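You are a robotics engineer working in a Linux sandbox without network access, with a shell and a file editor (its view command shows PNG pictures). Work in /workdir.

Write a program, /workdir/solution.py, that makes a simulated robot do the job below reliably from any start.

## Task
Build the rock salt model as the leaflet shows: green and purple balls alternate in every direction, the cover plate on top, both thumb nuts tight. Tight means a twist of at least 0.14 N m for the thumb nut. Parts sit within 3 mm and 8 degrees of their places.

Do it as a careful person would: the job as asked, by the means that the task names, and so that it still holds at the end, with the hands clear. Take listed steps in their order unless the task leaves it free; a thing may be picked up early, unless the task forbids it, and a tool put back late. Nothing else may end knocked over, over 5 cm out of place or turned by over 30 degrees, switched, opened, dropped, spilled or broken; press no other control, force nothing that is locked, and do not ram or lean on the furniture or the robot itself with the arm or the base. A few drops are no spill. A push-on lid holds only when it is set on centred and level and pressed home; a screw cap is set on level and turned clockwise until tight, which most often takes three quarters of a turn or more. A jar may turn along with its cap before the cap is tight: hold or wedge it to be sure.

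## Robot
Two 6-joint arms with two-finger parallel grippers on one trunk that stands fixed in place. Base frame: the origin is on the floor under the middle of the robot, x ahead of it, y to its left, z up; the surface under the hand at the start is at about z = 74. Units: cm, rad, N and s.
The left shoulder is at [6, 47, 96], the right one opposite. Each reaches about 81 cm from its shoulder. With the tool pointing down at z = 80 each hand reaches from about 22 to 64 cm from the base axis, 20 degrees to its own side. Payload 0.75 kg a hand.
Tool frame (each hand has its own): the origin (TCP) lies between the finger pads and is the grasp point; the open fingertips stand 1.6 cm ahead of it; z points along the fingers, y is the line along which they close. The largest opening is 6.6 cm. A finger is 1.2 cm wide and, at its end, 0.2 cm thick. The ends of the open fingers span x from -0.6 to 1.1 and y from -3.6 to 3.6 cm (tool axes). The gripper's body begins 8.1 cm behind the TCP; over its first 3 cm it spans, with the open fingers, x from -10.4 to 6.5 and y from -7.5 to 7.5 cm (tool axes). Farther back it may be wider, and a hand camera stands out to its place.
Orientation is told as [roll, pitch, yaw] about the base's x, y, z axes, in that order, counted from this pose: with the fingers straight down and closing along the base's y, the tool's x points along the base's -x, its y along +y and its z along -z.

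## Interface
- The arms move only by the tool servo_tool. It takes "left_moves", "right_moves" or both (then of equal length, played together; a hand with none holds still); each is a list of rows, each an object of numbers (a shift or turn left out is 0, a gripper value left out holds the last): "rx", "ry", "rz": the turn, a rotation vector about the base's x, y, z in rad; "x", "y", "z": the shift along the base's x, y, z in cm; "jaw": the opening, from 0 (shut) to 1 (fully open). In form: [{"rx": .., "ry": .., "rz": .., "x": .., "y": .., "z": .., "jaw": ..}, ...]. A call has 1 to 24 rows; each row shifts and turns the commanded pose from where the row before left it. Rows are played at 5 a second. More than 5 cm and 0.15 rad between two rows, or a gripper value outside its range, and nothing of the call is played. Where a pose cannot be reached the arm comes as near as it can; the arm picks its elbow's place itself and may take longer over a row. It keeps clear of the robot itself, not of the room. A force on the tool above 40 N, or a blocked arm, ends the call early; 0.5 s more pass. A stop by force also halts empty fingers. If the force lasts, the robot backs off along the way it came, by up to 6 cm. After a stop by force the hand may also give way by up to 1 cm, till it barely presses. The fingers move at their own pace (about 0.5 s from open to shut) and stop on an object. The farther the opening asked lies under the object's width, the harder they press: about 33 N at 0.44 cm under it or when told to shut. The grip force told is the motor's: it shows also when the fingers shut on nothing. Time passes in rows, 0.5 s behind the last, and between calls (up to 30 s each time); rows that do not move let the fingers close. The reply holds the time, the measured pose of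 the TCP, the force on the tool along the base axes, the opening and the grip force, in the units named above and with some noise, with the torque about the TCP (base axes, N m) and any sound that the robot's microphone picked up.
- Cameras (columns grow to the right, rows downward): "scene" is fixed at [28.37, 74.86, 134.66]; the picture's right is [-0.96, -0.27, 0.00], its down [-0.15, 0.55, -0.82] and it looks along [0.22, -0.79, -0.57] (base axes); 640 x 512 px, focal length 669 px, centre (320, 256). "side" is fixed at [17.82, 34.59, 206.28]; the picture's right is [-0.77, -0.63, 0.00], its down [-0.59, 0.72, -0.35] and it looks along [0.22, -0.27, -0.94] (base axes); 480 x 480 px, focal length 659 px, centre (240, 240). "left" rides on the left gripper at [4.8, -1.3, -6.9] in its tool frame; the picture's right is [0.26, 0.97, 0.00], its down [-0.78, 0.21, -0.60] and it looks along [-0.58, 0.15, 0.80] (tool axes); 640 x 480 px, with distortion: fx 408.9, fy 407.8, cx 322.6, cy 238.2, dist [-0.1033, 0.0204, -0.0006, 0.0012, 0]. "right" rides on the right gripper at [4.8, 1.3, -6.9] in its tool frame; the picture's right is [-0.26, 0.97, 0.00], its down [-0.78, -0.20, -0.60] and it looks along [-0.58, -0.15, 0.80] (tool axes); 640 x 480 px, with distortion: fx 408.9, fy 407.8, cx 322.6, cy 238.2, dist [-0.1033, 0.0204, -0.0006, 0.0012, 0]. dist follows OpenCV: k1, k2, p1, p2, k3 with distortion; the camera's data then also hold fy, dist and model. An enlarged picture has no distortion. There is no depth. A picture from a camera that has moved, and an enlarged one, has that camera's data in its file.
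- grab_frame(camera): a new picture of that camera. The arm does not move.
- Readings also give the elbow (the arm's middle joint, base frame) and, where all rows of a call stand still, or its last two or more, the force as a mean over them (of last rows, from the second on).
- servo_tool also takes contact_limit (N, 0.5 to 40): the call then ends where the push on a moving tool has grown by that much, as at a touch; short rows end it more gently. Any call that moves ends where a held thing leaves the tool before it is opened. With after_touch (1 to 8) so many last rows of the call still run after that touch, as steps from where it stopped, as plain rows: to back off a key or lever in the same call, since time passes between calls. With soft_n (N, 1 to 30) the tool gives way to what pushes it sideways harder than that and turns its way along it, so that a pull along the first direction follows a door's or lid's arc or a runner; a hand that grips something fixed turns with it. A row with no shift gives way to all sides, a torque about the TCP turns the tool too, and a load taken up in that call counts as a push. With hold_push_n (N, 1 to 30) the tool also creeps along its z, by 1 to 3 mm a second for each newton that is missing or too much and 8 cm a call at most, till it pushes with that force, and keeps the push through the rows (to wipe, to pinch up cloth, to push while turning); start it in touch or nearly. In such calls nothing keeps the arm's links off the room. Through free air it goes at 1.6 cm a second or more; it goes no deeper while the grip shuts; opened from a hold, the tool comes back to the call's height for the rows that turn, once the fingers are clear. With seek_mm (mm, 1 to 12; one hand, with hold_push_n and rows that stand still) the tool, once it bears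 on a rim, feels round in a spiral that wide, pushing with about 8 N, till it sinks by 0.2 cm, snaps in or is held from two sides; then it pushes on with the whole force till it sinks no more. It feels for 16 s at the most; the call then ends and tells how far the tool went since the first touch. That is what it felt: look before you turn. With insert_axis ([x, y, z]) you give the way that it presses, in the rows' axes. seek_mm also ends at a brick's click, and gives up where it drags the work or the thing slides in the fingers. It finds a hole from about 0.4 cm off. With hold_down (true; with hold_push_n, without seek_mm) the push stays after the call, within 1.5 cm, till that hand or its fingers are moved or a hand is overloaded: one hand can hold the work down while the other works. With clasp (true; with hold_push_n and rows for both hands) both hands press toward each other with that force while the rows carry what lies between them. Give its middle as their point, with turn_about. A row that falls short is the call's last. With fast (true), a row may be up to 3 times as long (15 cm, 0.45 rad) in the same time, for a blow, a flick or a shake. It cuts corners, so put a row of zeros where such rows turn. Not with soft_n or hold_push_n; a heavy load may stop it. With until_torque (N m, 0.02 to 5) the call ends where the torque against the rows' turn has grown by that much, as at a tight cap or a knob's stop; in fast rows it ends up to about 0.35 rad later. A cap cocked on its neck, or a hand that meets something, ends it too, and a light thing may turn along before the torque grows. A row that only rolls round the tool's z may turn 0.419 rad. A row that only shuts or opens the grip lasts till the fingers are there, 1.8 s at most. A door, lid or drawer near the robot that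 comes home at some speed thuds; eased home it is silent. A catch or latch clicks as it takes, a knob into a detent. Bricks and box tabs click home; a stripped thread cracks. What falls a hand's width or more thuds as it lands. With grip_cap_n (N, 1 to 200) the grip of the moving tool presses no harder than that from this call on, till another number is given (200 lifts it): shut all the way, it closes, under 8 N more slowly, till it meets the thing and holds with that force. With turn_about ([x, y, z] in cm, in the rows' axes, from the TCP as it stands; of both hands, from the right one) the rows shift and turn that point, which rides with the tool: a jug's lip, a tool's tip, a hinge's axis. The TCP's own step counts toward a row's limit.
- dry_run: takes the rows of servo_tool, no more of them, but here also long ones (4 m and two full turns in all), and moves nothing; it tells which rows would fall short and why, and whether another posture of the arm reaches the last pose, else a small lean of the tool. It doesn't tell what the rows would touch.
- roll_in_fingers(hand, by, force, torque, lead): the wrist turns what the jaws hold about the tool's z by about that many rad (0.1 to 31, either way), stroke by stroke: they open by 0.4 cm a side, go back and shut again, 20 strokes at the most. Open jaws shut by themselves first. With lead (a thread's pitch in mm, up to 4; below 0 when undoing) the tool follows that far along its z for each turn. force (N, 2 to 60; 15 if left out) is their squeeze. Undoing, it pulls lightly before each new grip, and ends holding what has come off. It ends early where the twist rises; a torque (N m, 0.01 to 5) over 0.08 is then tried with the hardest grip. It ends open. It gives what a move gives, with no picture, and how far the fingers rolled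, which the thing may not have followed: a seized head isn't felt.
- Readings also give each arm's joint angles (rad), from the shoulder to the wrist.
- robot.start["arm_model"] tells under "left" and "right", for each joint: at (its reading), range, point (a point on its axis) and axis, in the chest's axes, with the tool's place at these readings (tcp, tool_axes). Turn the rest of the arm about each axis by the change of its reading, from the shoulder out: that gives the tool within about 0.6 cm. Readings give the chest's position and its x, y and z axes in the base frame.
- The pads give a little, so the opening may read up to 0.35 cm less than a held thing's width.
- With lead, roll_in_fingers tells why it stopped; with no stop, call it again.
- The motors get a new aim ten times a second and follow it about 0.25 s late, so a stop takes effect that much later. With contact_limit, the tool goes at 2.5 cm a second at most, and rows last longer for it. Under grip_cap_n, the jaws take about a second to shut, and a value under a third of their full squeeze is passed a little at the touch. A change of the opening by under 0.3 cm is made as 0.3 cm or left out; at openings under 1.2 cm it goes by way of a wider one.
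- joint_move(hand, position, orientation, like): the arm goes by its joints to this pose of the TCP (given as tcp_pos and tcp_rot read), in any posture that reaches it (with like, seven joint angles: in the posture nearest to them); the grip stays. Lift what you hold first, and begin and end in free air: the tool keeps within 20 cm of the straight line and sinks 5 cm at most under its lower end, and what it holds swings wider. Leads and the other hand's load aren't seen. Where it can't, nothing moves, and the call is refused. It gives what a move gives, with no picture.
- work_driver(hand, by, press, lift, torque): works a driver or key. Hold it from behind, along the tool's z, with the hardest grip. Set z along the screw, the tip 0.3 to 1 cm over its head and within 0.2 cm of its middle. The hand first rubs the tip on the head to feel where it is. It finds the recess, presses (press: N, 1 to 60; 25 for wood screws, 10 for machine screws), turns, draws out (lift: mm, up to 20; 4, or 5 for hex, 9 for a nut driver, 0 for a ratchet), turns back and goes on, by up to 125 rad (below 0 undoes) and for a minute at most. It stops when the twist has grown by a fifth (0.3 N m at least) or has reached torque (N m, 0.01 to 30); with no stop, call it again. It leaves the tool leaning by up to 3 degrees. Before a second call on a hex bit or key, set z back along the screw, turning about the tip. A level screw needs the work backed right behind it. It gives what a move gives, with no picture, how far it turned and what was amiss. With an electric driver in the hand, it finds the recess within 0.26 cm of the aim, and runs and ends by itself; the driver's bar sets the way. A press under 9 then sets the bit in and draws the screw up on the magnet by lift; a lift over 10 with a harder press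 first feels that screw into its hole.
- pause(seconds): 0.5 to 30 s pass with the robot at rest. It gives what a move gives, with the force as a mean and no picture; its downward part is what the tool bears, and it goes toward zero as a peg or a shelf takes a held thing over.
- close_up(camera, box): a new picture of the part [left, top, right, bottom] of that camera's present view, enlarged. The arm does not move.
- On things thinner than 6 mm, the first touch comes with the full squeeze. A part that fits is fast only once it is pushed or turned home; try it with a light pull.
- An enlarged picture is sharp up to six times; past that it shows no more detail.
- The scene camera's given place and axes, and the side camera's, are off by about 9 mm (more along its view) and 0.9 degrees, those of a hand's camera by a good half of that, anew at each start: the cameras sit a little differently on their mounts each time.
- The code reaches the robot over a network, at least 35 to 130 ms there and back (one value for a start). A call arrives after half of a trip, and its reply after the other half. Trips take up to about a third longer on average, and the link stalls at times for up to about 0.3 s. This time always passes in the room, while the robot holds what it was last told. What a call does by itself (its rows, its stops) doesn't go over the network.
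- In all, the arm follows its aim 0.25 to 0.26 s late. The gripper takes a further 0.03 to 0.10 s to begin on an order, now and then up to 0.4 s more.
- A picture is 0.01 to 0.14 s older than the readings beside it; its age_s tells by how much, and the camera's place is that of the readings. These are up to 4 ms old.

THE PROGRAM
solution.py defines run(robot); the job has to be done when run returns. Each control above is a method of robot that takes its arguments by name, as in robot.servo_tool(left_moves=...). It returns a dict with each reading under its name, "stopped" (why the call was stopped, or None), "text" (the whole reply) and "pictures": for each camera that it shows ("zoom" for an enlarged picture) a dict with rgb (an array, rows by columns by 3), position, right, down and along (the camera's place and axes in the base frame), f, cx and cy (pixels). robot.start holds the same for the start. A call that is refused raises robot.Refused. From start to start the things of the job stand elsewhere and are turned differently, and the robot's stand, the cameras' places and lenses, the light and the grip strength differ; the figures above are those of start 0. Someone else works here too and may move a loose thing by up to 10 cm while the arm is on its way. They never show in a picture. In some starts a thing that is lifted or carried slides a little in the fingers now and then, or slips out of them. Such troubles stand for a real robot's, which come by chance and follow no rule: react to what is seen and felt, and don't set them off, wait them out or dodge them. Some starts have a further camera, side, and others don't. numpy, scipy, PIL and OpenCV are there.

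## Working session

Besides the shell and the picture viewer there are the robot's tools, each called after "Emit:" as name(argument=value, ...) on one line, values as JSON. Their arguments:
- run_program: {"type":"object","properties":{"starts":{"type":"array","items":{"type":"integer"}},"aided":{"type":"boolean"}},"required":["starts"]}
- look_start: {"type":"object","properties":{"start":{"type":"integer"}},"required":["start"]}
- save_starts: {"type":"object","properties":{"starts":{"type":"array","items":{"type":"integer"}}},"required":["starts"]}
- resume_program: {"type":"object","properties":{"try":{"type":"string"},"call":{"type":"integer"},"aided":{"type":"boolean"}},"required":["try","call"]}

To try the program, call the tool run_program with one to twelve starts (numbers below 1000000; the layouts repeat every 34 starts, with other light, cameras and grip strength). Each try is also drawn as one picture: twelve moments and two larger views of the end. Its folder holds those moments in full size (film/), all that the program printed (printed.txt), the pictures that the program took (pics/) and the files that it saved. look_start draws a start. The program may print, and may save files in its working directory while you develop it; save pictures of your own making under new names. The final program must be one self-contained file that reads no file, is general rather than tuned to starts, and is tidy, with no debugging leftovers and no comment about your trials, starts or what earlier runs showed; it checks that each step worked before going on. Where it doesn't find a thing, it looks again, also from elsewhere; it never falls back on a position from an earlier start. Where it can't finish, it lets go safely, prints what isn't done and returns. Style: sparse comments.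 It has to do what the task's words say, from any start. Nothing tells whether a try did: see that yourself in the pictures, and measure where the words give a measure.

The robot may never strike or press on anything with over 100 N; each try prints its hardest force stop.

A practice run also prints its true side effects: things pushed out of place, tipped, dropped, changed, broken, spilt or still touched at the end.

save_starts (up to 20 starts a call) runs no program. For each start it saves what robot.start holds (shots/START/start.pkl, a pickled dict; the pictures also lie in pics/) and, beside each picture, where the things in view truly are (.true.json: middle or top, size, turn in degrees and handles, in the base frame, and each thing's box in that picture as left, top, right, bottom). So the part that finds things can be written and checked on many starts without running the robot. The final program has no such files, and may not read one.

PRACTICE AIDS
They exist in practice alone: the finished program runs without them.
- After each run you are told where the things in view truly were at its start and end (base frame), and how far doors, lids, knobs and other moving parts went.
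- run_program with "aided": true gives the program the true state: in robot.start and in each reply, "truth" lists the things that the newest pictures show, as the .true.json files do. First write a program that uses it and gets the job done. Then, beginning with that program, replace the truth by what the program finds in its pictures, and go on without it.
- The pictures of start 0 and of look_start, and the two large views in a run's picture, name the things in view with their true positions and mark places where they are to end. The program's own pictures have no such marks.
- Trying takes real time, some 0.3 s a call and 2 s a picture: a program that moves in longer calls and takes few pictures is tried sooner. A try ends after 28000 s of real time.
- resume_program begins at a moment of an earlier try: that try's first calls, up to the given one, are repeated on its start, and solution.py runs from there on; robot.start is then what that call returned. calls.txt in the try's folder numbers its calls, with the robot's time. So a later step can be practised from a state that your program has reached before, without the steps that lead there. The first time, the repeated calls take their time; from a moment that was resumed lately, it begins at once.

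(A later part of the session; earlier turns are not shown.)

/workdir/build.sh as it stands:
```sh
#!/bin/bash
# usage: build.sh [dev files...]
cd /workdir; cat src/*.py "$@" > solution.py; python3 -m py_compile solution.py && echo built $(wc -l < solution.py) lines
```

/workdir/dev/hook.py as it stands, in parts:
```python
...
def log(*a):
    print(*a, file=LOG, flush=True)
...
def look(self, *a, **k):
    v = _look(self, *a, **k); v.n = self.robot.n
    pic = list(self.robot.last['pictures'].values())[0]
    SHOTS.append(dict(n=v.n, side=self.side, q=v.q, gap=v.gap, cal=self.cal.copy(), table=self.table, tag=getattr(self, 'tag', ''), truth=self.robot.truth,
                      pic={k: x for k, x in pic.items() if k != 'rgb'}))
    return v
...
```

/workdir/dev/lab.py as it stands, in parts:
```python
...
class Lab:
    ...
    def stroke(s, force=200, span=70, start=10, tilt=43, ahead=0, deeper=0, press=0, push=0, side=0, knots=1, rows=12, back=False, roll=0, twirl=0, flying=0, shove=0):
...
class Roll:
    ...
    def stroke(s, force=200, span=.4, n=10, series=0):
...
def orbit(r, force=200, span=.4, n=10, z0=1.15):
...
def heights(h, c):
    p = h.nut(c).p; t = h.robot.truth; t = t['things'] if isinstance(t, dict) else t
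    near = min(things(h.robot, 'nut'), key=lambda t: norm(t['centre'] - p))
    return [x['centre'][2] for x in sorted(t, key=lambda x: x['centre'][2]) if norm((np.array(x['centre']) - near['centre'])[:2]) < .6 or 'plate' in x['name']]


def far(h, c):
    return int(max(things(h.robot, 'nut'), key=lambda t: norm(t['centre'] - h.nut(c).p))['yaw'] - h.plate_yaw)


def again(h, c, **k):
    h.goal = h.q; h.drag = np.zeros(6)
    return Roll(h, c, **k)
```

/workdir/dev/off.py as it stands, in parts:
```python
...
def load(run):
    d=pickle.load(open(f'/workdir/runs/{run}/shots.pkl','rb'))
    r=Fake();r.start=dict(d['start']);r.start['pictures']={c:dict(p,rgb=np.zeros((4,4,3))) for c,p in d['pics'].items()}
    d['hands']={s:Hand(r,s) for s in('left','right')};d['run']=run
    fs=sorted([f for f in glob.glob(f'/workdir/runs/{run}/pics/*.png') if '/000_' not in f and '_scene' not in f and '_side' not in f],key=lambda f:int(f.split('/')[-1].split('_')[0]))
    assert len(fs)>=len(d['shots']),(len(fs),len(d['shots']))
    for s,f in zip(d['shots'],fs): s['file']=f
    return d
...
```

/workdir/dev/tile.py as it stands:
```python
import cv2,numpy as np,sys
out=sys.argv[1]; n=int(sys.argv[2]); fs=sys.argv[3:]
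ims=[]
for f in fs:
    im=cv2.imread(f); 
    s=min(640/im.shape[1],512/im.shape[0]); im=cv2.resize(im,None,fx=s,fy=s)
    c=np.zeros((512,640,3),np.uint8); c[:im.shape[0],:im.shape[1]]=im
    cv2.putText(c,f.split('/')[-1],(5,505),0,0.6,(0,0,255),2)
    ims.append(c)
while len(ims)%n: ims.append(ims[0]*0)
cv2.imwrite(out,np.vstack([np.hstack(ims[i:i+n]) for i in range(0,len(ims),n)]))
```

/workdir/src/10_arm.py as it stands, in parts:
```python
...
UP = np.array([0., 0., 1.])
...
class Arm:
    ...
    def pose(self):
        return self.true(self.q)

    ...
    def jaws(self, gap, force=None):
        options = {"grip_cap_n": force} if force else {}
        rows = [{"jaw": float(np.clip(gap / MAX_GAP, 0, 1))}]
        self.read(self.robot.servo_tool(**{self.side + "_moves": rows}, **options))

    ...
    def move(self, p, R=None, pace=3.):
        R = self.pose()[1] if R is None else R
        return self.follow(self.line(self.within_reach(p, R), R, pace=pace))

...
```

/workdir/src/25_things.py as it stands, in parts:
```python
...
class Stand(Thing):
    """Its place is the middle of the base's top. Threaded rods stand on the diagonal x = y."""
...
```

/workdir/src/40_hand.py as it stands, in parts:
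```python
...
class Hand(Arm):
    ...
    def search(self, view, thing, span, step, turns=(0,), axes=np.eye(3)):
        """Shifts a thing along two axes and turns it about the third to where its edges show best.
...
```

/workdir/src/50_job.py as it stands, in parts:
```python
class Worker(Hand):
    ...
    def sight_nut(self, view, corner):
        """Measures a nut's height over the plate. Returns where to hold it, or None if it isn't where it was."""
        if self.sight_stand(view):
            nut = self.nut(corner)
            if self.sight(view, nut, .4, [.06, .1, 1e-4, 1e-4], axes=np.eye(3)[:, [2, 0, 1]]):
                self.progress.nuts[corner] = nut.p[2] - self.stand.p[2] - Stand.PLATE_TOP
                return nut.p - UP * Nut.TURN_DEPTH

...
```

```bash
cd /workdir; cat dev/hook.py dev/full.py dev/resume.py dev/lab.py dev/e17.py dev/mkres.py; cut -c1-300 dev/st.py
```

```text
import pickle, time
np.set_printoptions(precision=2, suppress=True, linewidth=200, legacy='1.25')
LOG = open('log.txt', 'w')
SHOTS = []
def log(*a):
    print(*a, file=LOG, flush=True)
class Tap:
    def __init__(s, robot):
        s.robot = robot; s.start = robot.start; s.Refused = robot.Refused; s.n = getattr(Tap, "first", 0); s.truth = robot.start.get('truth'); s.time = 0
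    def __getattr__(s, name):
        def call(**kw):
            r = getattr(s.robot, name)(**kw); s.n += 1
            if r.get('truth'): s.truth = r['truth']
            s.time = r.get('time_s', s.time); s.last = r
            if r.get('stopped'): log('  #%d STOP' % s.n, r['stopped'])
            if 'sound' in r.get('text', '').lower() or 'heard' in r.get('text', '').lower(): log('  #%d TEXT' % s.n, [l for l in r['text'].split('\n') if 'sound' in l.lower() or 'heard' in l.lower()])
            return r
        return call
def things(robot, name):
    t = robot.truth; t = t['things'] if isinstance(t, dict) else t
    return [x for x in t or [] if name in x['name']]
_look = Hand.look
def look(self, *a, **k):
    v = _look(self, *a, **k); v.n = self.robot.n
    pic = list(self.robot.last['pictures'].values())[0]
    SHOTS.append(dict(n=v.n, side=self.side, q=v.q, gap=v.gap, cal=self.cal.copy(), table=self.table, tag=getattr(self, 'tag', ''), truth=self.robot.truth,
                      pic={k: x for k, x in pic.items() if k != 'rgb'}))
    return v
Hand.look = look
def dump(robot, **more):
    pickle.dump(dict(start={k: v for k, v in robot.start.items() if k != 'pictures'}, pics={c: {k: x for k, x in p.items() if k != 'rgb'} for c, p in robot.start['pictures'].items()}, shots=SHOTS, **more), open('shots.pkl', 'wb'))

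def tt(robot, name, p):
    ts = things(robot, name)
    if not ts: return ''
    t = min(ts, key=lambda t: norm(t['centre'] - p))
    return 'T%s y%d t%d' % (t['centre'], t['yaw'], t['tilt'])
def spy(name, before=None, after=None):
    old = getattr(Worker, name)
    def new(self, *a, **k):
        if before: log('#%d' % self.robot.n, self.side[0], name, before(self, *a, **k))
        tag = getattr(self, 'tag', ''); self.tag = name
        r = old(self, *a, **k)
        self.tag = tag
        if after:
            s = after(self, r, *a, **k)
            if s is not None: log('  #%d' % self.robot.n, self.side[0], name, s)
        return r
    setattr(Worker, name, new)
def azt(R): return '(%d,%d)' % (np.arctan2(R[1, 2], R[0, 2]) / DEG, np.arccos(-R[2, 2]) / DEG)
def kind(t): return t.name.split()[-1] if hasattr(t, 'name') else 'stand'
spy('survey', after=lambda s, r: (r, len(s.balls), '%.2f' % getattr(s, 'misfit', -1), s.cal[:9] / DEG, '%.2f' % s.table, s.stand.pose[:4]))
spy('scan', lambda s, *a: '')
spy('find_stand', after=lambda s, r: s.stand.pose[:4])
spy('plan', after=lambda s, r, t, c: '%s %s %s %s %s' % (t.name, c, t.p, azt(r[0]), azt(r[1])))
spy('locate', after=lambda s, r, v, t: '%s %s %s' % (r, t.p, tt(s.robot, kind(t), t.p)))
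spy('pick', after=lambda s, r, t, R: '%s %s gap %.2f' % (r, getattr(s, 'miss', ''), s.gap))
spy('sight_load', after=lambda s, r, v: '%s grip %s lean %s q %.2f gap %.2f at %s %s' % (r, s.grip[0], s.load.pose[4:] / DEG, getattr(s, 'share', 0), s.gap, (s.load.p - s.stand.p) @ s.stand.R, tt(s.robot, kind(s.load), s.load.p)))
spy('sight_stand', after=lambda s, r, v: None if s.tag == 'sight_nut' and r else '%s q %.2f %s' % (r, s.share, s.stand.pose[:4]))
spy('thread', after=lambda s, r, *a: (r, s.miss))
spy('confirm', after=lambda s, r, *a: (r, getattr(s, 'cover', None)))
spy('sight_nut', after=lambda s, r, v, c: None if r is not None else 'FAIL q %.2f' % s.share)
spy('tighten', lambda s, c: (c, len(s.sweep(c))), lambda s, r, c: (r, tt(s.robot, 'nut', s.nut(c).p)))
def note(s, c, live, miss, errors, twists, lean):
    if not getattr(s, 'leaned', None) is lean: s.leaned = lean; log('   lean', np.round(lean[1:] * 100).astype(int).tolist())
    log('  #%d %s %s h %.2f m %s e %s tw %s g %.0f %s|%s' % (s.robot.n, s.side[0], 'L' if live else 'd', s.progress.nuts[c], str(np.round(miss * 100).astype(int).tolist()).replace(' ', ''),
        str(np.round(errors[1:] * 100).astype(int).tolist()).replace(' ', ''), str(np.round(np.array(twists) * 100).astype(int).tolist()).replace(' ', ''), s.reply[s.side + '_grip_force'],
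        tt(s.robot, 'nut', s.nut(c).p), tt(s.robot, 'plate', s.nut(c).p)))
Worker.note = note
HANDS, STATES = [], {}
_init = Worker.__init__
def init(self, *a):
    _init(self, *a); HANDS.append(self)
Worker.__init__ = init
def checkpoint(name):
    old = getattr(Worker, name)
    def new(self, *a, **k):
        keep = lambda h: {k: v for k, v in h.__dict__.items() if k in ('cal', 'table', 'drag', 'goal', 'q', 'board', 'origin', 'gap')}
        STATES[self.robot.n] = pickle.dumps(dict(name=name, side=self.side, args=a, progress=self.progress.__dict__, time=self.robot.time,
            hands={h.side: dict(keep(h), stand=h.stand.pose, balls=[(b.colour, b.p) for b in h.balls]) for h in HANDS}))
        log('#%d CHECK' % self.robot.n, self.side[0], name, a)
        return old(self, *a, **k)
    setattr(Worker, name, new)
for name in ('add_ball', 'add_plate', 'add_nut', 'tighten'): checkpoint(name)
_run = run
def run(robot):
    robot = Tap(robot)
    try: _run(robot)
    finally: dump(robot, states=STATES); log('END', robot.n, robot.time, len(SHOTS))

import base64
def prepare(hands):
    for h in hands:
        st = dict(ST['hands'][h.side]); pose = st.pop('stand'); balls = st.pop('balls')
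        h.stand = Stand(pose[:3], pose[3], h.progress); h.balls = [Ball(c, p) for c, p in balls]
        h.read(NOW); h.goal = h.q
        h.__dict__.update(st)
    hands[0].progress.__dict__.update(ST['progress'])
_run2 = run
def run(robot):
    global ST, NOW
    saved = pickle.loads(base64.b64decode(SAVED)); NOW = robot.start
    ST = saved[min(saved, key=lambda t: abs(t - NOW['time_s']))]
    class Shell:
        start = dict(ST['start'], pictures={c: dict(p, rgb=np.zeros((4, 4, 3))) for c, p in ST['pics'].items()})
        def __getattr__(s, name): return getattr(robot, name)
    Tap.first = ST['n']
    _run2(Shell())


def rel(h, c):
    n = min(things(h.robot, 'nut'), key=lambda t: norm(t['centre'] - h.nut(c).p))
    p = things(h.robot, 'plate')
    if p: h.plate_yaw = p[0]['yaw']
    return n['yaw'] - h.plate_yaw


class Lab:
    def __init__(s, h, c):
        s.h, s.c = h, c
        h.progress.nuts[c] = 1.47
        h.jaws(Nut.width + 2); h.move(h.pose()[0] + UP * 4)
        h.straddle(c); s.top = max(h.sweep(c)); h.learn(1)
        s.g = h.fingertips() - UP * .25
        s.state = np.r_[s.top, h.TURN_TILT, h.TIP, 0, s.g]

    def go(s, az, tilt, point, g, rows, roll=0, ease=True, gap=None):
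        h = s.h; new = np.r_[az, tilt, point, roll, g]; q = h.goal; path = []
        for t in eased(rows) if ease else np.linspace(0, 1, rows + 1)[1:]:
            x = s.state + t * (new - s.state); R = attitude(x[0], x[1]) @ rot(UP * x[5])
            q = h.inverse(x[6:] - R @ x[2:5], R, q); path.append(q)
        s.state = new
        return h.follow(path, gap, learn=0)

    def stroke(s, force=200, span=70, start=10, tilt=43, ahead=0, deeper=0, press=0, push=0, side=0, knots=1, rows=12, back=False, roll=0, twirl=0, flying=0, shove=0):
        h = s.h; a, b = s.top - start * DEG, s.top - (start + span) * DEG
        if back: a, b = b, a
        t = tilt * DEG
        point = h.TIP - ahead * np.array([-np.cos(t), 0, np.sin(t)]) + deeper * np.array([-np.sin(t), 0, -np.cos(t)])
        for _ in range(3):
            s.go(a + np.sign(a - b) * 7 * DEG, t, point, s.g, 14, roll * DEG); s.go(a, t, point, s.g, 5, roll * DEG)
            place = h.sight_nut(h.look(), s.c)
            if place is None: place = h.nut(s.c).p - UP * Nut.TURN_DEPTH
            p, R = h.pose(); miss = p + R @ point - place
            s.g = s.g - .7 * miss
            if norm(miss) < .2: break
        g = s.g + .7 * miss
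        if flying: h.jaws(flying, 200)
        elif force: h.jaws(0, force)
        if twirl: roll += twirl; s.go(a, t, point, g, 4, roll * DEG)
        if shove: s.go(a, t, point, g + shove * heading(a), 6); s.go(a, t, point, g + .6 * heading(a), 4); point = point - .6 * np.array([-np.cos(t), 0, np.sin(t)]); s.state[2:5] = point; s.state[6:] = g
        gap = h.gap
        for k in range(knots):
            az = a + (b - a) * (k + 1) / knots
            load = g - UP * press + push * heading(az) + side * heading(az + np.pi / 2)
            if k == 0 and (press or push or side): s.go(a, t, point, g - UP * press + push * heading(a) + side * heading(a + np.pi / 2), 4, roll * DEG)
            s.go(az, t, point, load, rows // knots, roll * DEG, ease=knots > 1, gap=0 if flying else None)
        p, R = h.pose(); tw = h.torque[2] - np.cross(R @ point, h.force)[2] / 100; gf = h.reply[h.side + '_grip_force']
        off = (p + R @ point - place) @ rot(UP * b)
        if press or push or side: s.go(b, t, point, g, 4, roll * DEG)
        if force: h.jaws(Nut.width + 2)
        h.look()
        return rel(h, s.c), 'tw%d g%.0f gap%.2f %s' % (tw * 100, gf, gap, np.round(off * 100).astype(int).tolist())

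    def trial(s, n=2, undo=False, **k):
        out = ['%d %s' % s.stroke(**k) for _ in range(n)]
        if undo:
            for _ in range(3):
                y = s.stroke(**dict(k, back=True, span=min(k.get('span', 70), max(20, 130 - rel(s.h, s.c)))))[0]; out.append('<%d' % y)
                if y > 112: break
        print(k, ' | '.join(out))


class Roll:
    def __init__(s, h, c, tilt=20, z0=1.15, depth=.5, x0=0, az=0):
        s.h, s.c = h, c; s.point = np.array([x0, 0, z0])
        h.progress.nuts[c] = 1.43
        grip = h.nut(c).p - UP * depth
        h.jaws(Nut.width + 2); h.move(h.pose()[0] + UP * 3)
        R = attitude(h.bearing(grip) + az * DEG, tilt * DEG); point = s.point
        h.travel(grip + UP * 2 - R @ point, R, Nut.width + 2, 16)
        for _ in range(2):
            g = h.sight_nut(h.look(), c); grip = grip if g is None else h.nut(c).p - UP * depth
            h.line_up(point, grip + UP * 2, R, .1)
        h.sink(2)
        for _ in range(3):
            g = h.sight_nut(h.look(), c); grip = grip if g is None else h.nut(c).p - UP * depth
            h.line_up(point, grip, R, .07)
        h.look(); p, Rn = h.pose(); print('miss', p + Rn @ point - grip, end=' ')
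        s.z = h.forward(h.q)[1][:, 2]; s.at = 0

    def rows(s, a, n):
        s.at += a
        return [dict(zip(('rx', 'ry', 'rz'), (s.z * a / n).tolist()))] * n

    def stroke(s, force=200, span=.4, n=10, series=0):
        h = s.h; sign = np.sign(span)
        h.read(h.robot.servo_tool(right_moves=s.rows(-span / 2 - sign * .08 - s.at, 4) + s.rows(sign * .08, 2)))
        if force: h.jaws(0, force)
        h.read(h.robot.servo_tool(right_moves=s.rows(span, n))); t = [(h.reply['time_s'], h.torque @ s.z, h.q[5])]; f = h.force
        for _ in range(series):
            h.read(h.robot.pause(seconds=.5)); t.append((h.reply['time_s'], h.torque @ s.z, h.q[5]))
        if series: print('   ', ' '.join('%.2f:%d/%d' % (a - t[0][0], b * 100, (q - t[0][2]) * 1000) for a, b, q in t))
        if force: h.jaws(3.2)
        far = min(things(h.robot, 'nut'), key=lambda t: -t['centre'][0])['yaw'] - h.plate_yaw
        return '%d:%d' % (rel(h, s.c), -t[0][1] * 100) + ('(%d)' % far if far != getattr(s, 'far', 0) and not setattr(s, 'far', far) else '')


def orbit(r, force=200, span=.4, n=10, z0=1.15):
    h = r.h; sign = np.sign(span)
    if r.at: h.read(h.robot.servo_tool(right_moves=r.rows(-r.at, 3)))
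    if not hasattr(r, 'pose'): r.pose = h.forward(h.goal + h.drag); r.az = 0
    p0, R0 = r.pose; pivot = p0 + R0 @ r.point
    def rows(to, n):
        out = []
        for az in np.linspace(r.az, to, n + 1)[1:]:
            d = rot(UP * az) @ (p0 - pivot) - rot(UP * r.az) @ (p0 - pivot)
            out.append(dict(x=d[0], y=d[1], z=d[2], rz=az - r.az)); r.az = az
        return out
    h.read(h.robot.servo_tool(right_moves=rows(span / 2 + sign * .08, 6) + rows(span / 2, 2)))
    if force: h.jaws(0, force)
    h.read(h.robot.servo_tool(right_moves=rows(-span / 2, n))); p, R = h.pose(); t = h.torque[2] - np.cross(R @ r.point, h.force)[2] / 100
    if force: h.jaws(3.2)
    h.read(h.robot.servo_tool(right_moves=rows(0, 3)))
    return '%d:%d' % (rel(h, r.c), t * 100)


def portrait(h, c):
    h.learn(1); h.goal = h.q - h.drag * 0
    h.move(h.pose()[0] + UP * 4)
    R = attitude(h.bearing(h.nut(c).p) + 35 * DEG, 45 * DEG); g = h.nut(c).p + UP * .3
    h.travel(g - R @ h.TIP, R, 6.6, 16); v = h.look()
    u, w = v.project(h.nut(c).p - UP * 1.2); h.look((u - 80, w - 60, u + 80, w + 60))
    print('portrait', rel(h, c), h.robot.n)


def heights(h, c):
    p = h.nut(c).p; t = h.robot.truth; t = t['things'] if isinstance(t, dict) else t
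    near = min(things(h.robot, 'nut'), key=lambda t: norm(t['centre'] - p))
    return [x['centre'][2] for x in sorted(t, key=lambda x: x['centre'][2]) if norm((np.array(x['centre']) - near['centre'])[:2]) < .6 or 'plate' in x['name']]


def far(h, c):
    return int(max(things(h.robot, 'nut'), key=lambda t: norm(t['centre'] - h.nut(c).p))['yaw'] - h.plate_yaw)


def again(h, c, **k):
    h.goal = h.q; h.drag = np.zeros(6)
    return Roll(h, c, **k)


def build(hands, progress):
    left, h = hands; c = (-1, -1); progress.nuts[c] = 1.43
    h.jaws(3.6); h.sight_nut(h.look(), c)
    T = dict(x0=.815, z0=1.555, depth=.97, tilt=43)
    r = again(h, c, **T); print(heights(h, c))
    lab = Lab(h, c); lab.stroke(force=0)
    lab.trial(2); print(heights(h, c))
    lab.trial(2, start=28, span=34, rows=12); print(heights(h, c))
    r.az = 0; r.pose = None; lab.go(lab.top - 45 * DEG, h.TURN_TILT, h.TIP, lab.g, 8); r.pose = h.forward(h.goal + h.drag)
    print(orbit(r, 0, .6, 12), '|', *[orbit(r, 200, .6, 12) for _ in range(3)], heights(h, c))
    lab.trial(2); print(heights(h, c))
    r = again(h, c, **T)
    print(orbit(r, 0, .6, 12), '|', *[orbit(r, 200, .6, 12) for _ in range(2)], heights(h, c))
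    h.goal = h.q; h.drag = np.zeros(6)
    h.move(h.pose()[0] + UP * 4)
# usage: mkres.py RUN:CALL ...  -> dev/st.py ; build with dev/hook.py dev/full.py dev/st.py dev/resume.py
import sys,pickle,re,base64,numpy as np
out={}
for arg in sys.argv[1:]:
    run,n,*m=arg.split(':');n=int(n)
    d=pickle.load(open(f'/workdir/runs/{run}/shots.pkl','rb'))
    if 'states' in d:
        st=pickle.loads(d['states'][int(m[0]) if m else n])
        if m:
            for side,h in st['hands'].items():
                for k in ('q','goal','drag','gap'): h.pop(k)
    else:
        log=open(f'/workdir/runs/{run}/log.txt').read().split('\n');hands={}
        log=[l for l in log if (m:=re.match(r'\s*#(\d+)',l)) and int(m.group(1))<=n]
        for side in ('left','right'):
            s=[s for s in d['shots'] if s['side']==side and s['n']<=n][-1]
            l=[x for x in log if side[0]+' sight_stand True' in x][-1]
            p=[float(x) for x in l.split('[')[-1].strip(']\n ').split()]
            hands[side]=dict(cal=s['cal'],table=s['table'],stand=np.r_[p,0,0],balls=[],board=np.array([47,20 if side=='left' else -20,77.]))
        stacks={c:(['green','purple','green'] if c[0]==c[1] else ['purple','green','purple']) for c in [(1,1),(-1,-1),(-1,1),(1,-1)]}
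        st=dict(progress=dict(stacks=stacks,covered=True),hands=hands)
    t=float(open(f'/workdir/runs/{run}/calls.txt').read().split('\n')[n-1].split()[1])
    out[t]=dict(st,n=n,start={k:v for k,v in d['start'].items() if k not in('truth','text')},pics={c:d['pics'][c] for c in('left','right')})
open('/workdir/dev/st.py','w').write('\n\nSAVED = %r\n'%base64.b64encode(pickle.dumps(out)))


SAVED = b'gASVARQAAAAAAAB9lEdAnB2ZmZmZmn2UKIwEbmFtZZSMB3RpZ2h0ZW6UjARzaWRllIwFcmlnaHSUjARhcmdzlEr/////Sv////+GlIWUjAhwcm9ncmVzc5R9lCiMBnN0YWNrc5R9lChLAUsBhpRdlCiMBWdyZWVulIwGcHVycGxllGgPZWgHXZQoaA9oEGgPZUr/////SwGGlF2UKGgQaA9oEGVLAUr/////hpRdlChoEGgPaBBldYwHY292ZXJlZJSIjARudXRzlH2UKGgNjBZudW1weS5fY2
```

```bash
cd /workdir; for r in 036 037 038 039 040 041; do echo "== $r"; cut -c1-700 runs/${r}_start127/printed.txt | tail -14; done; ls runs/041_start127; python3 - <<'E'
import pickle
d=pickle.load(open('/workdir/runs/041_start127/shots.pkl','rb'))
t=d['shots'][-1]['truth']
t=t['things'] if isinstance(t,dict) else t
for x in t: print(x)
E
```

```text
== 036
200 0.11 45.0 turned 0.39 tz -0.10 -> -0.26 
200 0.14 21.0 turned 0.39 tz -0.12 -> -0.26 
200 0.17 3.0 turned 0.40 tz -0.07 -> -0.23 
200 0.2 -17.0 turned 0.39 tz -0.09 -> -0.32 
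200 0.24 -33.0 turned 0.40 tz -0.09 -> -0.23 
200 0.14 -40.0 turned 0.34 tz -0.09 -> 0.17 stopped in row 10 (right hand): the torque grew by the amount asked; the commanded pose is now the measured on
200 0.17 -45.0 turned 0.40 tz -0.10 -> -0.25 
200 0 -56.0 turned 0.40 tz -0.10 -> -0.25 
14 0.08 -59.0 turned 0.22 tz -0.05 -> 0.06 stopped in row 6 (right hand): the torque grew by the amount asked; the commanded pose is now the measured one
14 0.11 -63.0 turned 0.32 tz -0.05 -> 0.13 stopped in row 9 (right hand): the torque grew by the amount asked; the commanded pose is now the measured one
14 0.14 -64.0 turned 0.40 tz -0.11 -> -0.24 
0.14 -62.0 the twist at the wrist rose to the torque asked for | fingers rolled: 0.0 strokes: 2 stopped: the twist at the wrist rose to the torque asked for
0.2 -61.0 the grip shut on nothing | fingers rolled: 0.209 strokes: 1 stopped: the grip shut on nothing
The rock salt model is built.
== 037
         ~~~~^^^^^^^
  File "solution.py", line 1405, in run
    build(hands, progress)
    ~~~~~^^^^^^^^^^^^^^^^^
  File "solution.py", line 1631, in build
    print(r.stroke(200, .4, series=8), r.stroke(200, .4, n=3, series=8), r.stroke(200, .4, n=24, series=4))
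          ~~~~~~~~^^^^^^^^^^^^^^^^^^^
  File "solution.py", line 1618, in stroke
    h.read(h.robot.grab_frame(camera='right')); t.append((h.reply['time_s'], h.torque @ s.z, h.q[5]))
    ~~~~~~^^^^^^^^^^^^^^^^^^^^^^^^^^^^^^^^^^^^
  File "solution.py", line 159, in read
    R = Rotation.from_euler("xyz", reply[side + "_tcp_rot"]).as_matrix() @ TOOL_DOWN
                                   ~~~~~^^^^^^^^^^^^^^^^^^^
KeyError: 'right_tcp_rot'
== 038
portrait 120.0 1098
miss [-0.2  -0.11 -0.18] 120.0 stretch 58.7
open 119:9 119:9 119:7
orbit20 97:17 79:26 60:18 43:22 20:20 0:23 -19:29 -35:25
roll -44:18(154) -43:20(155)
orbit20 -55:23 -69:20 -88:23
orbit20 undo -65:-14 -47:-16 -24:-14
roll -40:25(158) -59:26(159) -69:26 -86:24 -95:20(160) -113:33(161)
orbit20 -132:16 -141:17 -141:19
orbit20 undo -118:-22 -94:-21
roll -107:28(162) -120:29(164) -131:25(166) -140:18(167) -141:22(168) -140:20 -141:22 -141:20(169) -141:19(170) -141:21 -141:18(171) -141:21 -142:22(172) -141:23 -140:32(173) -141:23(174)
portrait -141.0 1342
The rock salt model is built.
== 039
miss [-0.11 -0.03  0.  ] 120.0 stretch 57.2
120:12 | 87:15 59:22 41:11 10:20 -10:14 151 [77.8, 80.8, 83.9, 86.3, 87.4]
miss [-0.15 -0.11 -0.2 ] -10.0 stretch 57.1
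-10:12 | -33:16 -51:17 -71:23 -92:24 -115:24 159 [77.8, 80.8, 83.9, 86.3, 87.4]
miss [-0.03 -0.08 -0.01] -115.0 stretch 57.2
-114:9 | -137:25 -140:24 -141:22 -141:25 -141:25 165 [77.8, 80.8, 83.9, 86.3, 87.4]
miss [-0.08 -0.03 -0.12] -141.0 stretch 57.1
-140:6 | -139:24 -140:30 -140:28 -140:26 -140:33 169 [77.8, 80.8, 83.9, 86.3, 87.4]
miss [-0.02 -0.04  0.15] -140.0 stretch 57.1
-139:9 | -140:20 -140:30 -140:20 -140:21 -139:22 172 [77.8, 80.8, 83.9, 86.3, 87.4]
miss [-0.08  0.01  0.03] -139.0 stretch 57.1
-138:8 | -140:31 -140:30 -140:20 -140:21 -140:26 173 [77.8, 80.8, 83.9, 86.3, 87.4]
portrait -141.0 1464
The rock salt model is built.
== 040
miss [-0.1  -0.02 -0.05] {'x0': 0.815, 'z0': 1.555, 'depth': 0.97, 'tilt': 43} 12 120:11 | 84:16 54:10 20:10
miss [-0.1  -0.05 -0.07] {'x0': 0.815, 'z0': 1.555, 'depth': 0.97, 'tilt': 43} 24 21:6 | -8:13 -6:12 -36:15
miss [-0.13 -0.01  0.03] {'tilt': 43, 'depth': 0.25} 12 -33:10 | -47:25 -66:25 -83:27
miss [-0.12 -0.05  0.11] {'tilt': 43, 'x0': 0.3, 'z0': 1.555, 'depth': 0.6} 12 -83:9 | -105:15 -125:18 -140:4
miss [-0.06 -0.02 -0.03] {'x0': 0.815, 'z0': 1.555, 'depth': 0.97, 'tilt': 24} 12 -139:9 | -140:18 -140:17 -135:10
miss [ 0.4  -0.12  1.15] {'tilt': 24} 5 -134:28 | -140:32 -140:25 -140:33
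miss [-0.83  0.88  0.63] {'x0': 0.815, 'z0': 1.555, 'depth': 0.97, 'tilt': 43} 12 -139:7 | -140:0 -140:6 -139:10
miss [-0.05  0.04  0.05] {'tilt': 24, 'x0': 0.3, 'z0': 1.555, 'depth': 0.6} 12 163:39 | 164:5 164:11 163:9
The rock salt model is built.
== 041
miss [-0.15 -0.05  0.01] [77.8, 80.9, 83.9, 86.3, 87.4]
{} 91 tw25 g23 gap1.99 [-5, 1, -1] | 88 tw28 g23 gap1.99 [10, -1, -3]
[77.8, 80.9, 83.9, 86.3, 87.4]
{'start': 28, 'span': 34, 'rows': 12} 87 tw21 g22 gap1.99 [6, -7, 6] | 86 tw32 g23 gap1.99 [14, -2, 5]
[77.8, 80.9, 83.9, 86.3, 87.4]
86:7 | 86:9 86:10 86:8 [77.8, 80.9, 83.9, 86.3, 87.4]
{} 83 tw26 g23 gap1.99 [19, 5, 1] | 82 tw17 g23 gap1.99 [16, -2, 11]
[77.8, 80.9, 83.9, 86.3, 87.4]
miss [-0.07 -0.1   0.03] 82:11 | 51:14 17:13 [77.8, 80.8, 83.9, 86.3, 87.4]
The rock salt model is built.
calls.txt
film
film.png
log.txt
pics
printed.txt
shots.pkl
solution.py
{'name': 'sodium ball', 'centre': [53.7, 0.1, 83.9], 'size': [2.4, 2.4, 2.2], 'yaw': -36.0, 'tilt': 1, 'foot_top_z': [82.8, 85.0]}
{'name': 'sodium ball', 'centre': [53.6, 0.0, 77.8], 'size': [2.4, 2.4, 2.2], 'yaw': -35.0, 'tilt': 0, 'foot_top_z': [76.7, 78.9]}
{'name': 'chloride ball', 'centre': [53.7, 0.0, 80.8], 'size': [4.1, 4.1, 4.0], 'yaw': -36.0, 'tilt': 1, 'foot_top_z': [78.8, 82.8]}
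{'name': 'chloride ball', 'centre': [50.3, -0.2, 83.9], 'size': [4.1, 4.1, 4.0], 'yaw': -36.0, 'tilt': 0, 'foot_top_z': [81.9, 85.9]}
{'name': 'sodium ball', 'centre': [50.3, -0.2, 80.9], 'size': [2.4, 2.4, 2.2], 'yaw': -36.0, 'tilt': 1, 'foot_top_z': [79.7, 82.0]}
{'name': 'sodium ball', 'centre': [50.0, 3.1, 83.9], 'size': [2.4, 2.4, 2.2], 'yaw': -162.0, 'tilt': 1, 'foot_top_z': [82.8, 85.1]}
{'name': 'chloride ball', 'centre': [50.3, -0.3, 77.8], 'size': [4.1, 4.1, 4.0], 'yaw': -33.0, 'tilt': 0, 'foot_top_z': [75.8, 79.8]}
{'name': 'chloride ball', 'centre': [50.1, 3.1, 80.8], 'size': [4.1, 4.1, 4.0], 'yaw': -164.0, 'tilt': 0, 'foot_top_z': [78.8, 82.8]}
{'name': 'sodium ball', 'centre': [50.0, 3.1, 77.8], 'size': [2.4, 2.4, 2.2], 'yaw': -168.0, 'tilt': 0, 'foot_top_z': [76.7, 78.9]}
{'name': 'chloride ball', 'centre': [53.4, 3.4, 83.9], 'size': [4.1, 4.1, 4.0], 'yaw': -164.0, 'tilt': 0, 'foot_top_z': [81.9, 85.9]}
{'name': 'chloride ball', 'centre': [53.3, 3.3, 77.8], 'size': [4.1, 4.1, 4.0], 'yaw': -173.0, 'tilt': 0, 'foot_top_z': [75.8, 79.8]}
{'name': 'cover plate', 'centre': [51.8, 1.6, 86.3], 'size': [5.6, 5.6, 0.8], 'yaw': 4.0, 'tilt': 0, 'foot_top_z': [85.9, 86.7]}
{'name': 'thumb nut', 'centre': [50.3, -0.3, 87.4], 'size': [2.1, 2.1, 1.4], 'yaw': 86.0, 'tilt': 0, 'foot_top_z': [86.7, 88.1]}
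{'name': 'thumb nut', 'centre': [53.4, 3.4, 87.4], 'size': [2.1, 2.1, 1.4], 'yaw': 155.0, 'tilt': 0, 'foot_top_z': [86.7, 88.1]}
{'name': 'lattice stand', 'centre': [51.8, 1.5, 80.9], 'size': [12.0, 12.0, 13.8], 'yaw': -85.0, 'tilt': 0, 'foot_top_z': [74.0, 87.8]}
{'name': 'peg board', 'centre': [42.8, 21.9, 75.1], 'size': [18.0, 12.0, 2.3], 'yaw': -126.0, 'tilt': 0, 'foot_top_z': [74.0, 76.3]}
```

```bash
cd /workdir; for s in 127 104 113; do echo == $s; grep -E " L h " runs/026_start$s/log.txt | awk '{print}' | sed -E 's/ m \[[^]]*\] e \[\[.*\]\] tw/ tw/; s/T\[[^]]*\]//g' | awk '{printf "%s %s h%s %s g%s %s %s\n",$1,$2,$5,$7,$9,$10,$12}' | awk '{a[NR]=$0} END{for(i=1;i<=NR;i++){split(a[i],f," "); h=substr(f[3],2); if(h<1.62) print a[i]}}'; done
```

```text
== 127
#577 l h1.60 [19,8,18,21] g10 y-140 y0
#586 l h1.57 [18,12,18,17] g9 y130 y0
#595 l h1.56 [22,6,18,22] g9 y39 y0
#604 l h1.54 [20,3,21,25] g9 y-52 y0
#613 l h1.51 [19,1,13,25] g23 y-144 y1
#622 l h1.50 [26,7,16,21] g23 y124 y1
#631 l h1.47 [19,7,19,22] g23 y33 y2
#640 l h1.47 [16,3,17,26] g22 y-57 y3
#656 l h1.45 [16,1,17,21] g23 y-147 y3
#665 l h1.41 [18,14,23,36] g23 y169 y2
#674 l h1.41 [12,5,25,37] g23 y163 y3
#683 l h1.41 [22,9,25,38] g23 y162 y3
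#692 l h1.40 [25,5,26,35] g23 y161 y3
#701 l h1.39 [24,11,23,37] g23 y160 y3
#710 l h1.40 [18,8,28,33] g23 y159 y3
#719 l h1.40 [27,13,27,37] g23 y158 y3
#728 l h1.40 [29,13,28,31] g23 y158 y3
#737 l h1.40 [28,10,27,34] g22 y157 y3
#746 l h1.41 [27,14,28,38] g23 y156 y3
#755 l h1.40 [27,14,27,34] g23 y156 y3
#764 l h1.40 [27,19,29,38] g22 y155 y4
#773 l h1.40 [26,13,33,42] g24 y155 y4
#1038 r h1.61 [17,6,14,19] g9 y-54 y4
#1047 r h1.60 [20,5,11,20] g9 y-143 y4
#1056 r h1.56 [19,6,14,19] g10 y127 y4
#1065 r h1.55 [14,8,13,11] g9 y35 y4
#1074 r h1.53 [16,4,17,17] g9 y-54 y4
#1083 r h1.51 [14,4,8,18] g23 y-146 y4
#1092 r h1.49 [16,3,11,14] g23 y123 y4
#1101 r h1.45 [21,10,29,35] g23 y61 y3
#1110 r h1.46 [32,18,27,31] g23 y60 y3
#1119 r h1.46 [34,14,30,30] g23 y59 y3
== 104
#592 l h1.61 [15,6,16,23] g10 y133 y2
#601 l h1.59 [18,1,19,21] g10 y44 y2
#610 l h1.58 [18,5,17,21] g10 y-45 y2
#619 l h1.55 [17,4,13,18] g10 y-134 y2
#628 l h1.54 [17,1,11,19] g10 y140 y2
#637 l h1.52 [17,-3,15,22] g31 y51 y2
#646 l h1.50 [17,3,16,19] g31 y-36 y2
#655 l h1.47 [15,2,17,19] g31 y-123 y2
#664 l h1.43 [15,2,18,36] g31 y154 y1
#673 l h1.43 [31,9,27,29] g31 y145 y1
#682 l h1.42 [25,13,30,27] g31 y144 y1
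#691 l h1.44 [26,10,22,29] g31 y142 y1
#700 l h1.43 [24,10,22,31] g32 y141 y1
#709 l h1.43 [25,10,15,22] g32 y140 y1
#718 l h1.42 [22,5,28,33] g31 y139 y1
#727 l h1.43 [36,20,27,36] g31 y137 y1
#736 l h1.42 [33,16,23,39] g31 y136 y1
#745 l h1.42 [34,21,33,39] g31 y135 y1
#957 r h1.60 [18,6,14,17] g8 y38 y2
#966 r h1.59 [20,7,16,20] g10 y-53 y2
#975 r h1.55 [24,3,16,21] g10 y-142 y2
#984 r h1.55 [21,5,19,25] g8 y128 y2
#993 r h1.51 [19,3,16,20] g31 y35 y2
#1002 r h1.47 [17,3,18,20] g31 y-56 y2
#1011 r h1.49 [19,6,17,21] g31 y-147 y2
#1020 r h1.47 [23,0,18,29] g31 y122 y2
#1029 r h1.46 [33,21,20,25] g31 y92 y2
#1038 r h1.45 [35,17,33,37] g31 y91 y2
#1047 r h1.45 [34,20,33,30] g32 y89 y2
#1056 r h1.45 [31,22,30,31] g31 y88 y2
== 113
#617 l h1.60 [21,0,16,13] g8 y107 y0
#626 l h1.58 [14,3,16,21] g11 y18 y1
#635 l h1.56 [16,3,14,22] g9 y-70 y1
#644 l h1.54 [14,5,15,21] g10 y-160 y0
#653 l h1.52 [19,2,15,22] g33 y109 y0
#662 l h1.50 [13,3,15,18] g32 y18 y0
#671 l h1.48 [14,3,14,20] g33 y-72 y1
#680 l h1.45 [17,0,18,12] g33 y-163 y1
#689 l h1.43 [17,7,32,43] g33 y126 y0
#698 l h1.42 [26,9,19,41] g32 y122 y0
#707 l h1.43 [24,9,19,35] g33 y121 y0
#716 l h1.42 [29,20,18,36] g33 y119 y0
#947 r h1.61 [16,6,17,22] g9 y107 y0
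#956 r h1.59 [20,6,20,20] g9 y17 y0
#965 r h1.58 [16,3,13,17] g8 y-73 y0
#974 r h1.55 [17,7,16,23] g10 y-163 y0
#983 r h1.53 [21,6,12,23] g33 y107 y0
#992 r h1.51 [15,-3,11,18] g33 y16 y0
#1001 r h1.49 [23,5,15,22] g32 y-73 y0
#1010 r h1.47 [14,-2,16,26] g32 y-164 y0
#1019 r h1.45 [22,6,16,21] g33 y106 y0
#1028 r h1.43 [16,10,24,35] g33 y23 y0
#1037 r h1.42 [41,16,41,41] g33 y16 y0
#1046 r h1.42 [38,18,35,36] g33 y14 y0
#1055 r h1.42 [42,16,37,35] g33 y12 y0
```

```bash
cd /workdir; cat > dev/tot.py <<'E'
import re,glob,sys,numpy as np
for f in sorted(glob.glob(f'/workdir/runs/{sys.argv[1]}_start*/log.txt')):
    seq={};cur=None
    for l in open(f):
        m=re.search(r'#\d+ (\w) ([Ld]) h ([\d.]+).* g (\d+) T\[(.*?)\] y(-?\d+) t(\d+)\|T\[.*?\] y(-?\d+)',l)
        if m: seq.setdefault(m.group(1),[]).append((m.group(2),int(m.group(6))-int(m.group(8)),float(m.group(3)),int(m.group(4))))
    for s,v in seq.items():
        y=np.array([a[1] for a in v]); d=(-np.diff(y)+30)%360-30; c=np.cumsum(d)
        live=[a[0]=='L' for a in v[1:]]
        k=[i for i in range(len(d)) if live[i] and d[i]<15 and v[i+1][2]<1.5]
        if k: print(f[-15:-8],s,'g',v[-1][3],'h0',v[0][2],'before',c[k[0]-2],'stall',c[k[0]-1],'then',d[k[0]:].tolist())
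E
python3 dev/tot.py 026; ls runs/038_start127/pics | grep zoom
```

```text
tart104 l g 31 h0 1.91 before 2092 stall 2174 then [9, 1, 2, 1, 1, 1, 2, 1, 1]
tart104 r g 31 h0 1.92 before 2158 stall 2188 then [1, 2, 1]
tart106 l g 27 h0 1.93 before 2183 stall 2202 then [2, 1, 1, 2, 1, 0, 1, 1, 0, 1, 1, 0, 1, 1, 1, 0, 1, 1, 0]
tart108 l g 25 h0 1.92 before 2094 stall 2170 then [6, 1, 2]
tart108 r g 25 h0 1.92 before 2156 stall 2180 then [3, 2, 1, 1, 1, 1, 1, 0, 1, 1]
tart110 l g 28 h0 1.92 before 2153 stall 2192 then [4, 2, 1, 1, 1, 1, 1, 1, 1, 1]
tart110 r g 28 h0 1.91 before 2155 stall 2181 then [2, 2, 1, 1, 2, 1]
tart113 l g 33 h0 1.86 before 2110 stall 2180 then [4, 1, 2]
tart113 r g 33 h0 1.94 before 2158 stall 2241 then [7, 2, 2]
tart114 l g 34 h0 1.91 before 2092 stall 2180 then [7, 2, 1]
tart114 r g 33 h0 1.92 before 2159 stall 2185 then [2, 2]
tart121 l g 33 h0 1.91 before 2171 stall 2186 then [2, 2]
tart121 r g 33 h0 1.92 before 2183 stall 2209 then [2, 1]
tart124 l g 30 h0 1.92 before 2163 stall 2221 then [2, 1, 2, 2]
tart124 r g 30 h0 1.9 before 2159 stall 2181 then [1, 2, 1, 1, 0, 1, 1, 1, 1]
tart127 l g 24 h0 1.86 before 2129 stall 2172 then [7, 1, 1, 1, 1, 1, 0, 1, 1, 0, 2, 0]
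tart127 r g 23 h0 1.92 before 2163 stall 2224 then [1, 1]
1169_zoom.json
1169_zoom.png
1416_zoom.json
1416_zoom.png
```

```bash
cd /workdir; for r in 030 031 032 033 034 035 037; do echo "== $r"; cut -c1-420 runs/${r}_start127/printed.txt | head -12; done; cat dev/e16.py | tail -25
```

```text
== 030
>124/4
g0.1 tw 9 miss 0.19 >124/4
g0.2 tw 9 miss 0.13 >124/4
g0.1 tw 11 miss 0.13 >124/4
g4.7 tw 11 miss 0.06 >123/4
g3.0 tw 13 miss 0.06 >123/4
g4.1 tw 9 miss 0.08 >122/4
g6.3 tw 9 miss 0.11 >120/4
g6.2 tw 9 miss 0.06 >119/4
g0.0 tw 7 miss 0.10 >119/4
g7.0 tw 8 miss 0.13 >117/4
g7.4 tw 12 miss 0.10 >116/4
== 031
{} tw7 | 95 tw26 g23 gap1.99 [7, 5, -3] | 92 tw24 g23 gap1.99 [7, 4, 4] | <93 | <110 | <129
{'span': 90, 'start': 0, 'knots': 4, 'rows': 24} tw18 | 94 tw23 g23 gap1.99 [5, 5, 7] | 94 tw26 g23 gap1.99 [0, 3, 0] | <95 | <96 | <97
{'deeper': 0.2} tw12 | 97 tw31 g23 gap1.99 [20, 0, 9] | 96 tw23 g23 gap1.99 [23, 7, 12] | <97 | <97 | <98
{'deeper': -0.35} tw11 | 97 tw22 g23 gap1.95 [4, 1, 6] | 97 tw23 g23 gap1.99 [9, 0, 6] | <97 | <98 | <98
{'ahead': 0.3} tw7 | 98 tw24 g23 gap1.95 [13, 4, 13] | 97 tw21 g23 gap1.95 [9, 5, 8] | <98 | <98 | <99
{'ahead': -0.3} tw9 | 98 tw22 g23 gap1.95 [6, 0, 5] | 98 tw31 g23 gap1.95 [2, 0, 1] | <98 | <99 | <99
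{'press': 1.0} tw36 | 99 tw30 g23 gap1.95 [39, 0, -16] | 96 tw28 g23 gap1.95 [46, 5, -9] | <96 | <97 | <96
{'press': -1.0} tw16 | 96 tw28 g23 gap1.99 [-13, -7, 21] | 95 tw27 g23 gap1.99 [-5, -13, 41] | <95 | <96 | <97
{'tilt': 55} tw25 | 96 tw-2 g15 gap1.99 [-49, -50, 116] | 94 tw36 g23 gap1.99 [3, -38, 38] | <95 | <95 | <95
The rock salt model is built.
== 032
{} 92 tw25 g23 gap1.99 [14, -1, -3] | 88 tw27 g23 gap1.99 [18, 4, 1] | 87 tw28 g23 gap1.99 [4, 5, 4]
{'span': 45, 'start': 20, 'rows': 8} 87 tw21 g23 gap1.95 [9, -2, 7] | 86 tw22 g24 gap1.95 [7, -1, 17]
{'flying': 4.5} 82 tw23 g23 gap4.49 [25, 4, -2] | 82 tw23 g24 gap4.49 [7, 2, -6] | 82 tw16 g23 gap4.49 [19, 2, -3]
{'twirl': 10} 82 tw25 g23 gap2.03 [2, 8, 8] | 82 tw31 g23 gap2.03 [12, 7, 25]
{'twirl': -10} 81 tw25 g23 gap2.07 [6, -3, 22] | 81 tw23 g23 gap2.07 [2, -1, 23]
{'ahead': -0.6, 'shove': 2} 81 tw19 g24 gap1.99 [-11, 7, -10] | 81 tw20 g23 gap1.99 [-4, 9, -16]
{'tilt': 33, 'start': 30, 'span': 40, 'rows': 8} 81 tw23 g23 gap1.99 [2, -4, 8] | 81 tw26 g23 gap1.99 [20, 3, 10]
{'side': 1.2} 81 tw24 g23 gap1.99 [70, 2, 8] | 81 tw22 g22 gap1.99 [66, -1, 3]
{'side': -1.2} 81 tw16 g23 gap1.99 [-38, -10, 4] | 81 tw16 g24 gap1.99 [-42, -9, 8]
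The rock salt model is built.
== 033
{} 94 tw25 g23 gap1.99 [9, 3, -1] | 89 tw28 g23 gap1.99 [10, 2, 5] | 88 tw27 g23 gap1.99 [15, 6, 7] | 87 tw23 g23 gap1.99 [12, 1, 10]
{'ahead': 0.7, 'deeper': 0.2} 87 tw16 g24 gap1.95 [79, -72, 5] | 87 tw2 g12 gap1.68 [40, -34, 69]
{'ahead': 1.05, 'deeper': 0.2} 87 tw0 g14 gap0.00 [34, 10, 39] | 87 tw1 g16 gap0.00 [27, 12, 40]
[52.6 -0.4 86.3] {'name': 'cover plate', 'centre': [52.6, -2.3, 86.3], 'size': [5.6, 5.6, 0.8], 'yaw': -18.0, 'tilt': 0, 'foot_top_z': [85.9, 86.7]}
grip None 87.0
Traceback (most recent call last):
  File "solution.py", line 1524, in run
    _run2(Shell())
== 034
t 1801.0 gap 1.99 22.7
now 120.0 -2.366183626304423 91.41936512122717
{'span': 90, 'start': 0, 'knots': 4, 'rows': 24} 108 tw31 g23 gap1.99 [-12, 9, -20] | 105 tw32 g23 gap1.99 [-6, 4, -7] | 104 tw34 g22 gap1.99 [-1, 10, -1]
The rock salt model is built.
== 035
30 0 j1 -0.50 (0.22) j2 -1.71 (-0.24) j4 -0.13 (0.02) j5 -0.08 (-0.01)
42 0 j1 -0.71 (0.42) j2 -1.81 (-0.08) j4 -0.65 (-0.26) j5 -0.09 (-0.00)
54 0 j1 -0.16 (0.70) j2 -2.00 (-1.59) j4 -0.89 (-0.37) j5 -0.08 (0.00)
50 25 j1 -1.03 (0.06) j2 -2.06 (-0.57) j4 0.08 (-0.47) j5 -0.08 (-0.00)
58 45 j1 -1.62 (0.50) j2 -1.83 (-0.05) j4 -0.14 (0.05) j5 -0.07 (0.05)
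50 -25 j1 -1.00 (0.58) j2 -1.17 (-0.27) j4 -0.05 (-0.32) j5 -0.11 (-0.01)
42 -50 j1 -0.92 (0.08) j2 -1.82 (-0.03) j4 0.48 (0.62) j5 -0.12 (0.00)
== 037
miss [-0.04 -0.08 -0.07] 120.0 stretch 58.6
open ['120:-2(151)', '120:12', '120:6']
undo 140:-16 157:-19(150) -185:-19 -162:-22(149) -141:-17(150) -119:-16
do -138:20 -162:24 -183:16(151) 152:23 132:23 109:22 87:28 64:20 44:24 21:23 0:31 -22:29 -41:37(152) -59:22 -70:22(155) -86:30(154) -98:23(155) -113:35(156) -131:24(157) -149:37(158)
Traceback (most recent call last):
  File "solution.py", line 1524, in run
    _run2(Shell())
    ~~~~~^^^^^^^^^
```

```bash
cd /workdir; python3 dev/tile.py dev/t.png 2 runs/038_start127/pics/1169_zoom.png runs/038_start127/pics/1416_zoom.png
```

```text
(no output)
```

View /workdir/dev/t.png

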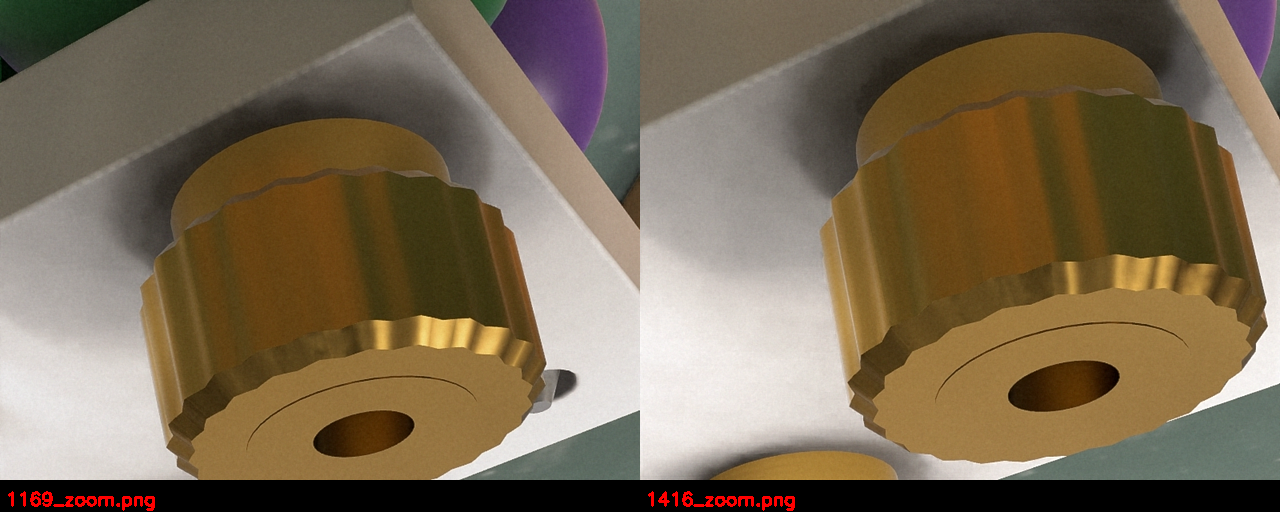

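```bash
cd /workdir; cat >> dev/lab.py <<'E'


def clearance(h):
    p, R = h.pose()
    tips = np.array([[x, s * h.gap / 2, 1.555] for x in (-.167, .815) for s in (-1, 1)]) @ R.T + p
    return tips[:, 2].min() - h.stand.p[2] - Stand.PLATE_TOP
E
cat > dev/e18.py <<'E'


def build(hands, progress):
    left, h = hands; c = (-1, -1); progress.nuts[c] = 1.43
    h.jaws(3.6); h.sight_nut(h.look(), c)
    def tell(s): return '%s c%d f%d' % (s, clearance(h) * 100, h.force[2])
    for k in (dict(depth=.1), dict(depth=.1, tilt=24), dict(depth=.5)):
        r = again(h, c, **k); print(k, tell(''))
        print('  roll', *[tell(r.stroke(200, .4)) + ' |' for _ in range(4)], heights(h, c))
        if k == dict(depth=.1, tilt=24): print('  orbit', *[tell(orbit(r, 200, .5, 10)) + ' |' for _ in range(3)], far(h, c))
    h.goal = h.q; h.drag = np.zeros(6)
    h.move(h.pose()[0] + UP * 4)
E
./build.sh dev/hook.py dev/full.py dev/st.py dev/resume.py dev/lab.py dev/e18.py
```

```text
built 1683 lines
```

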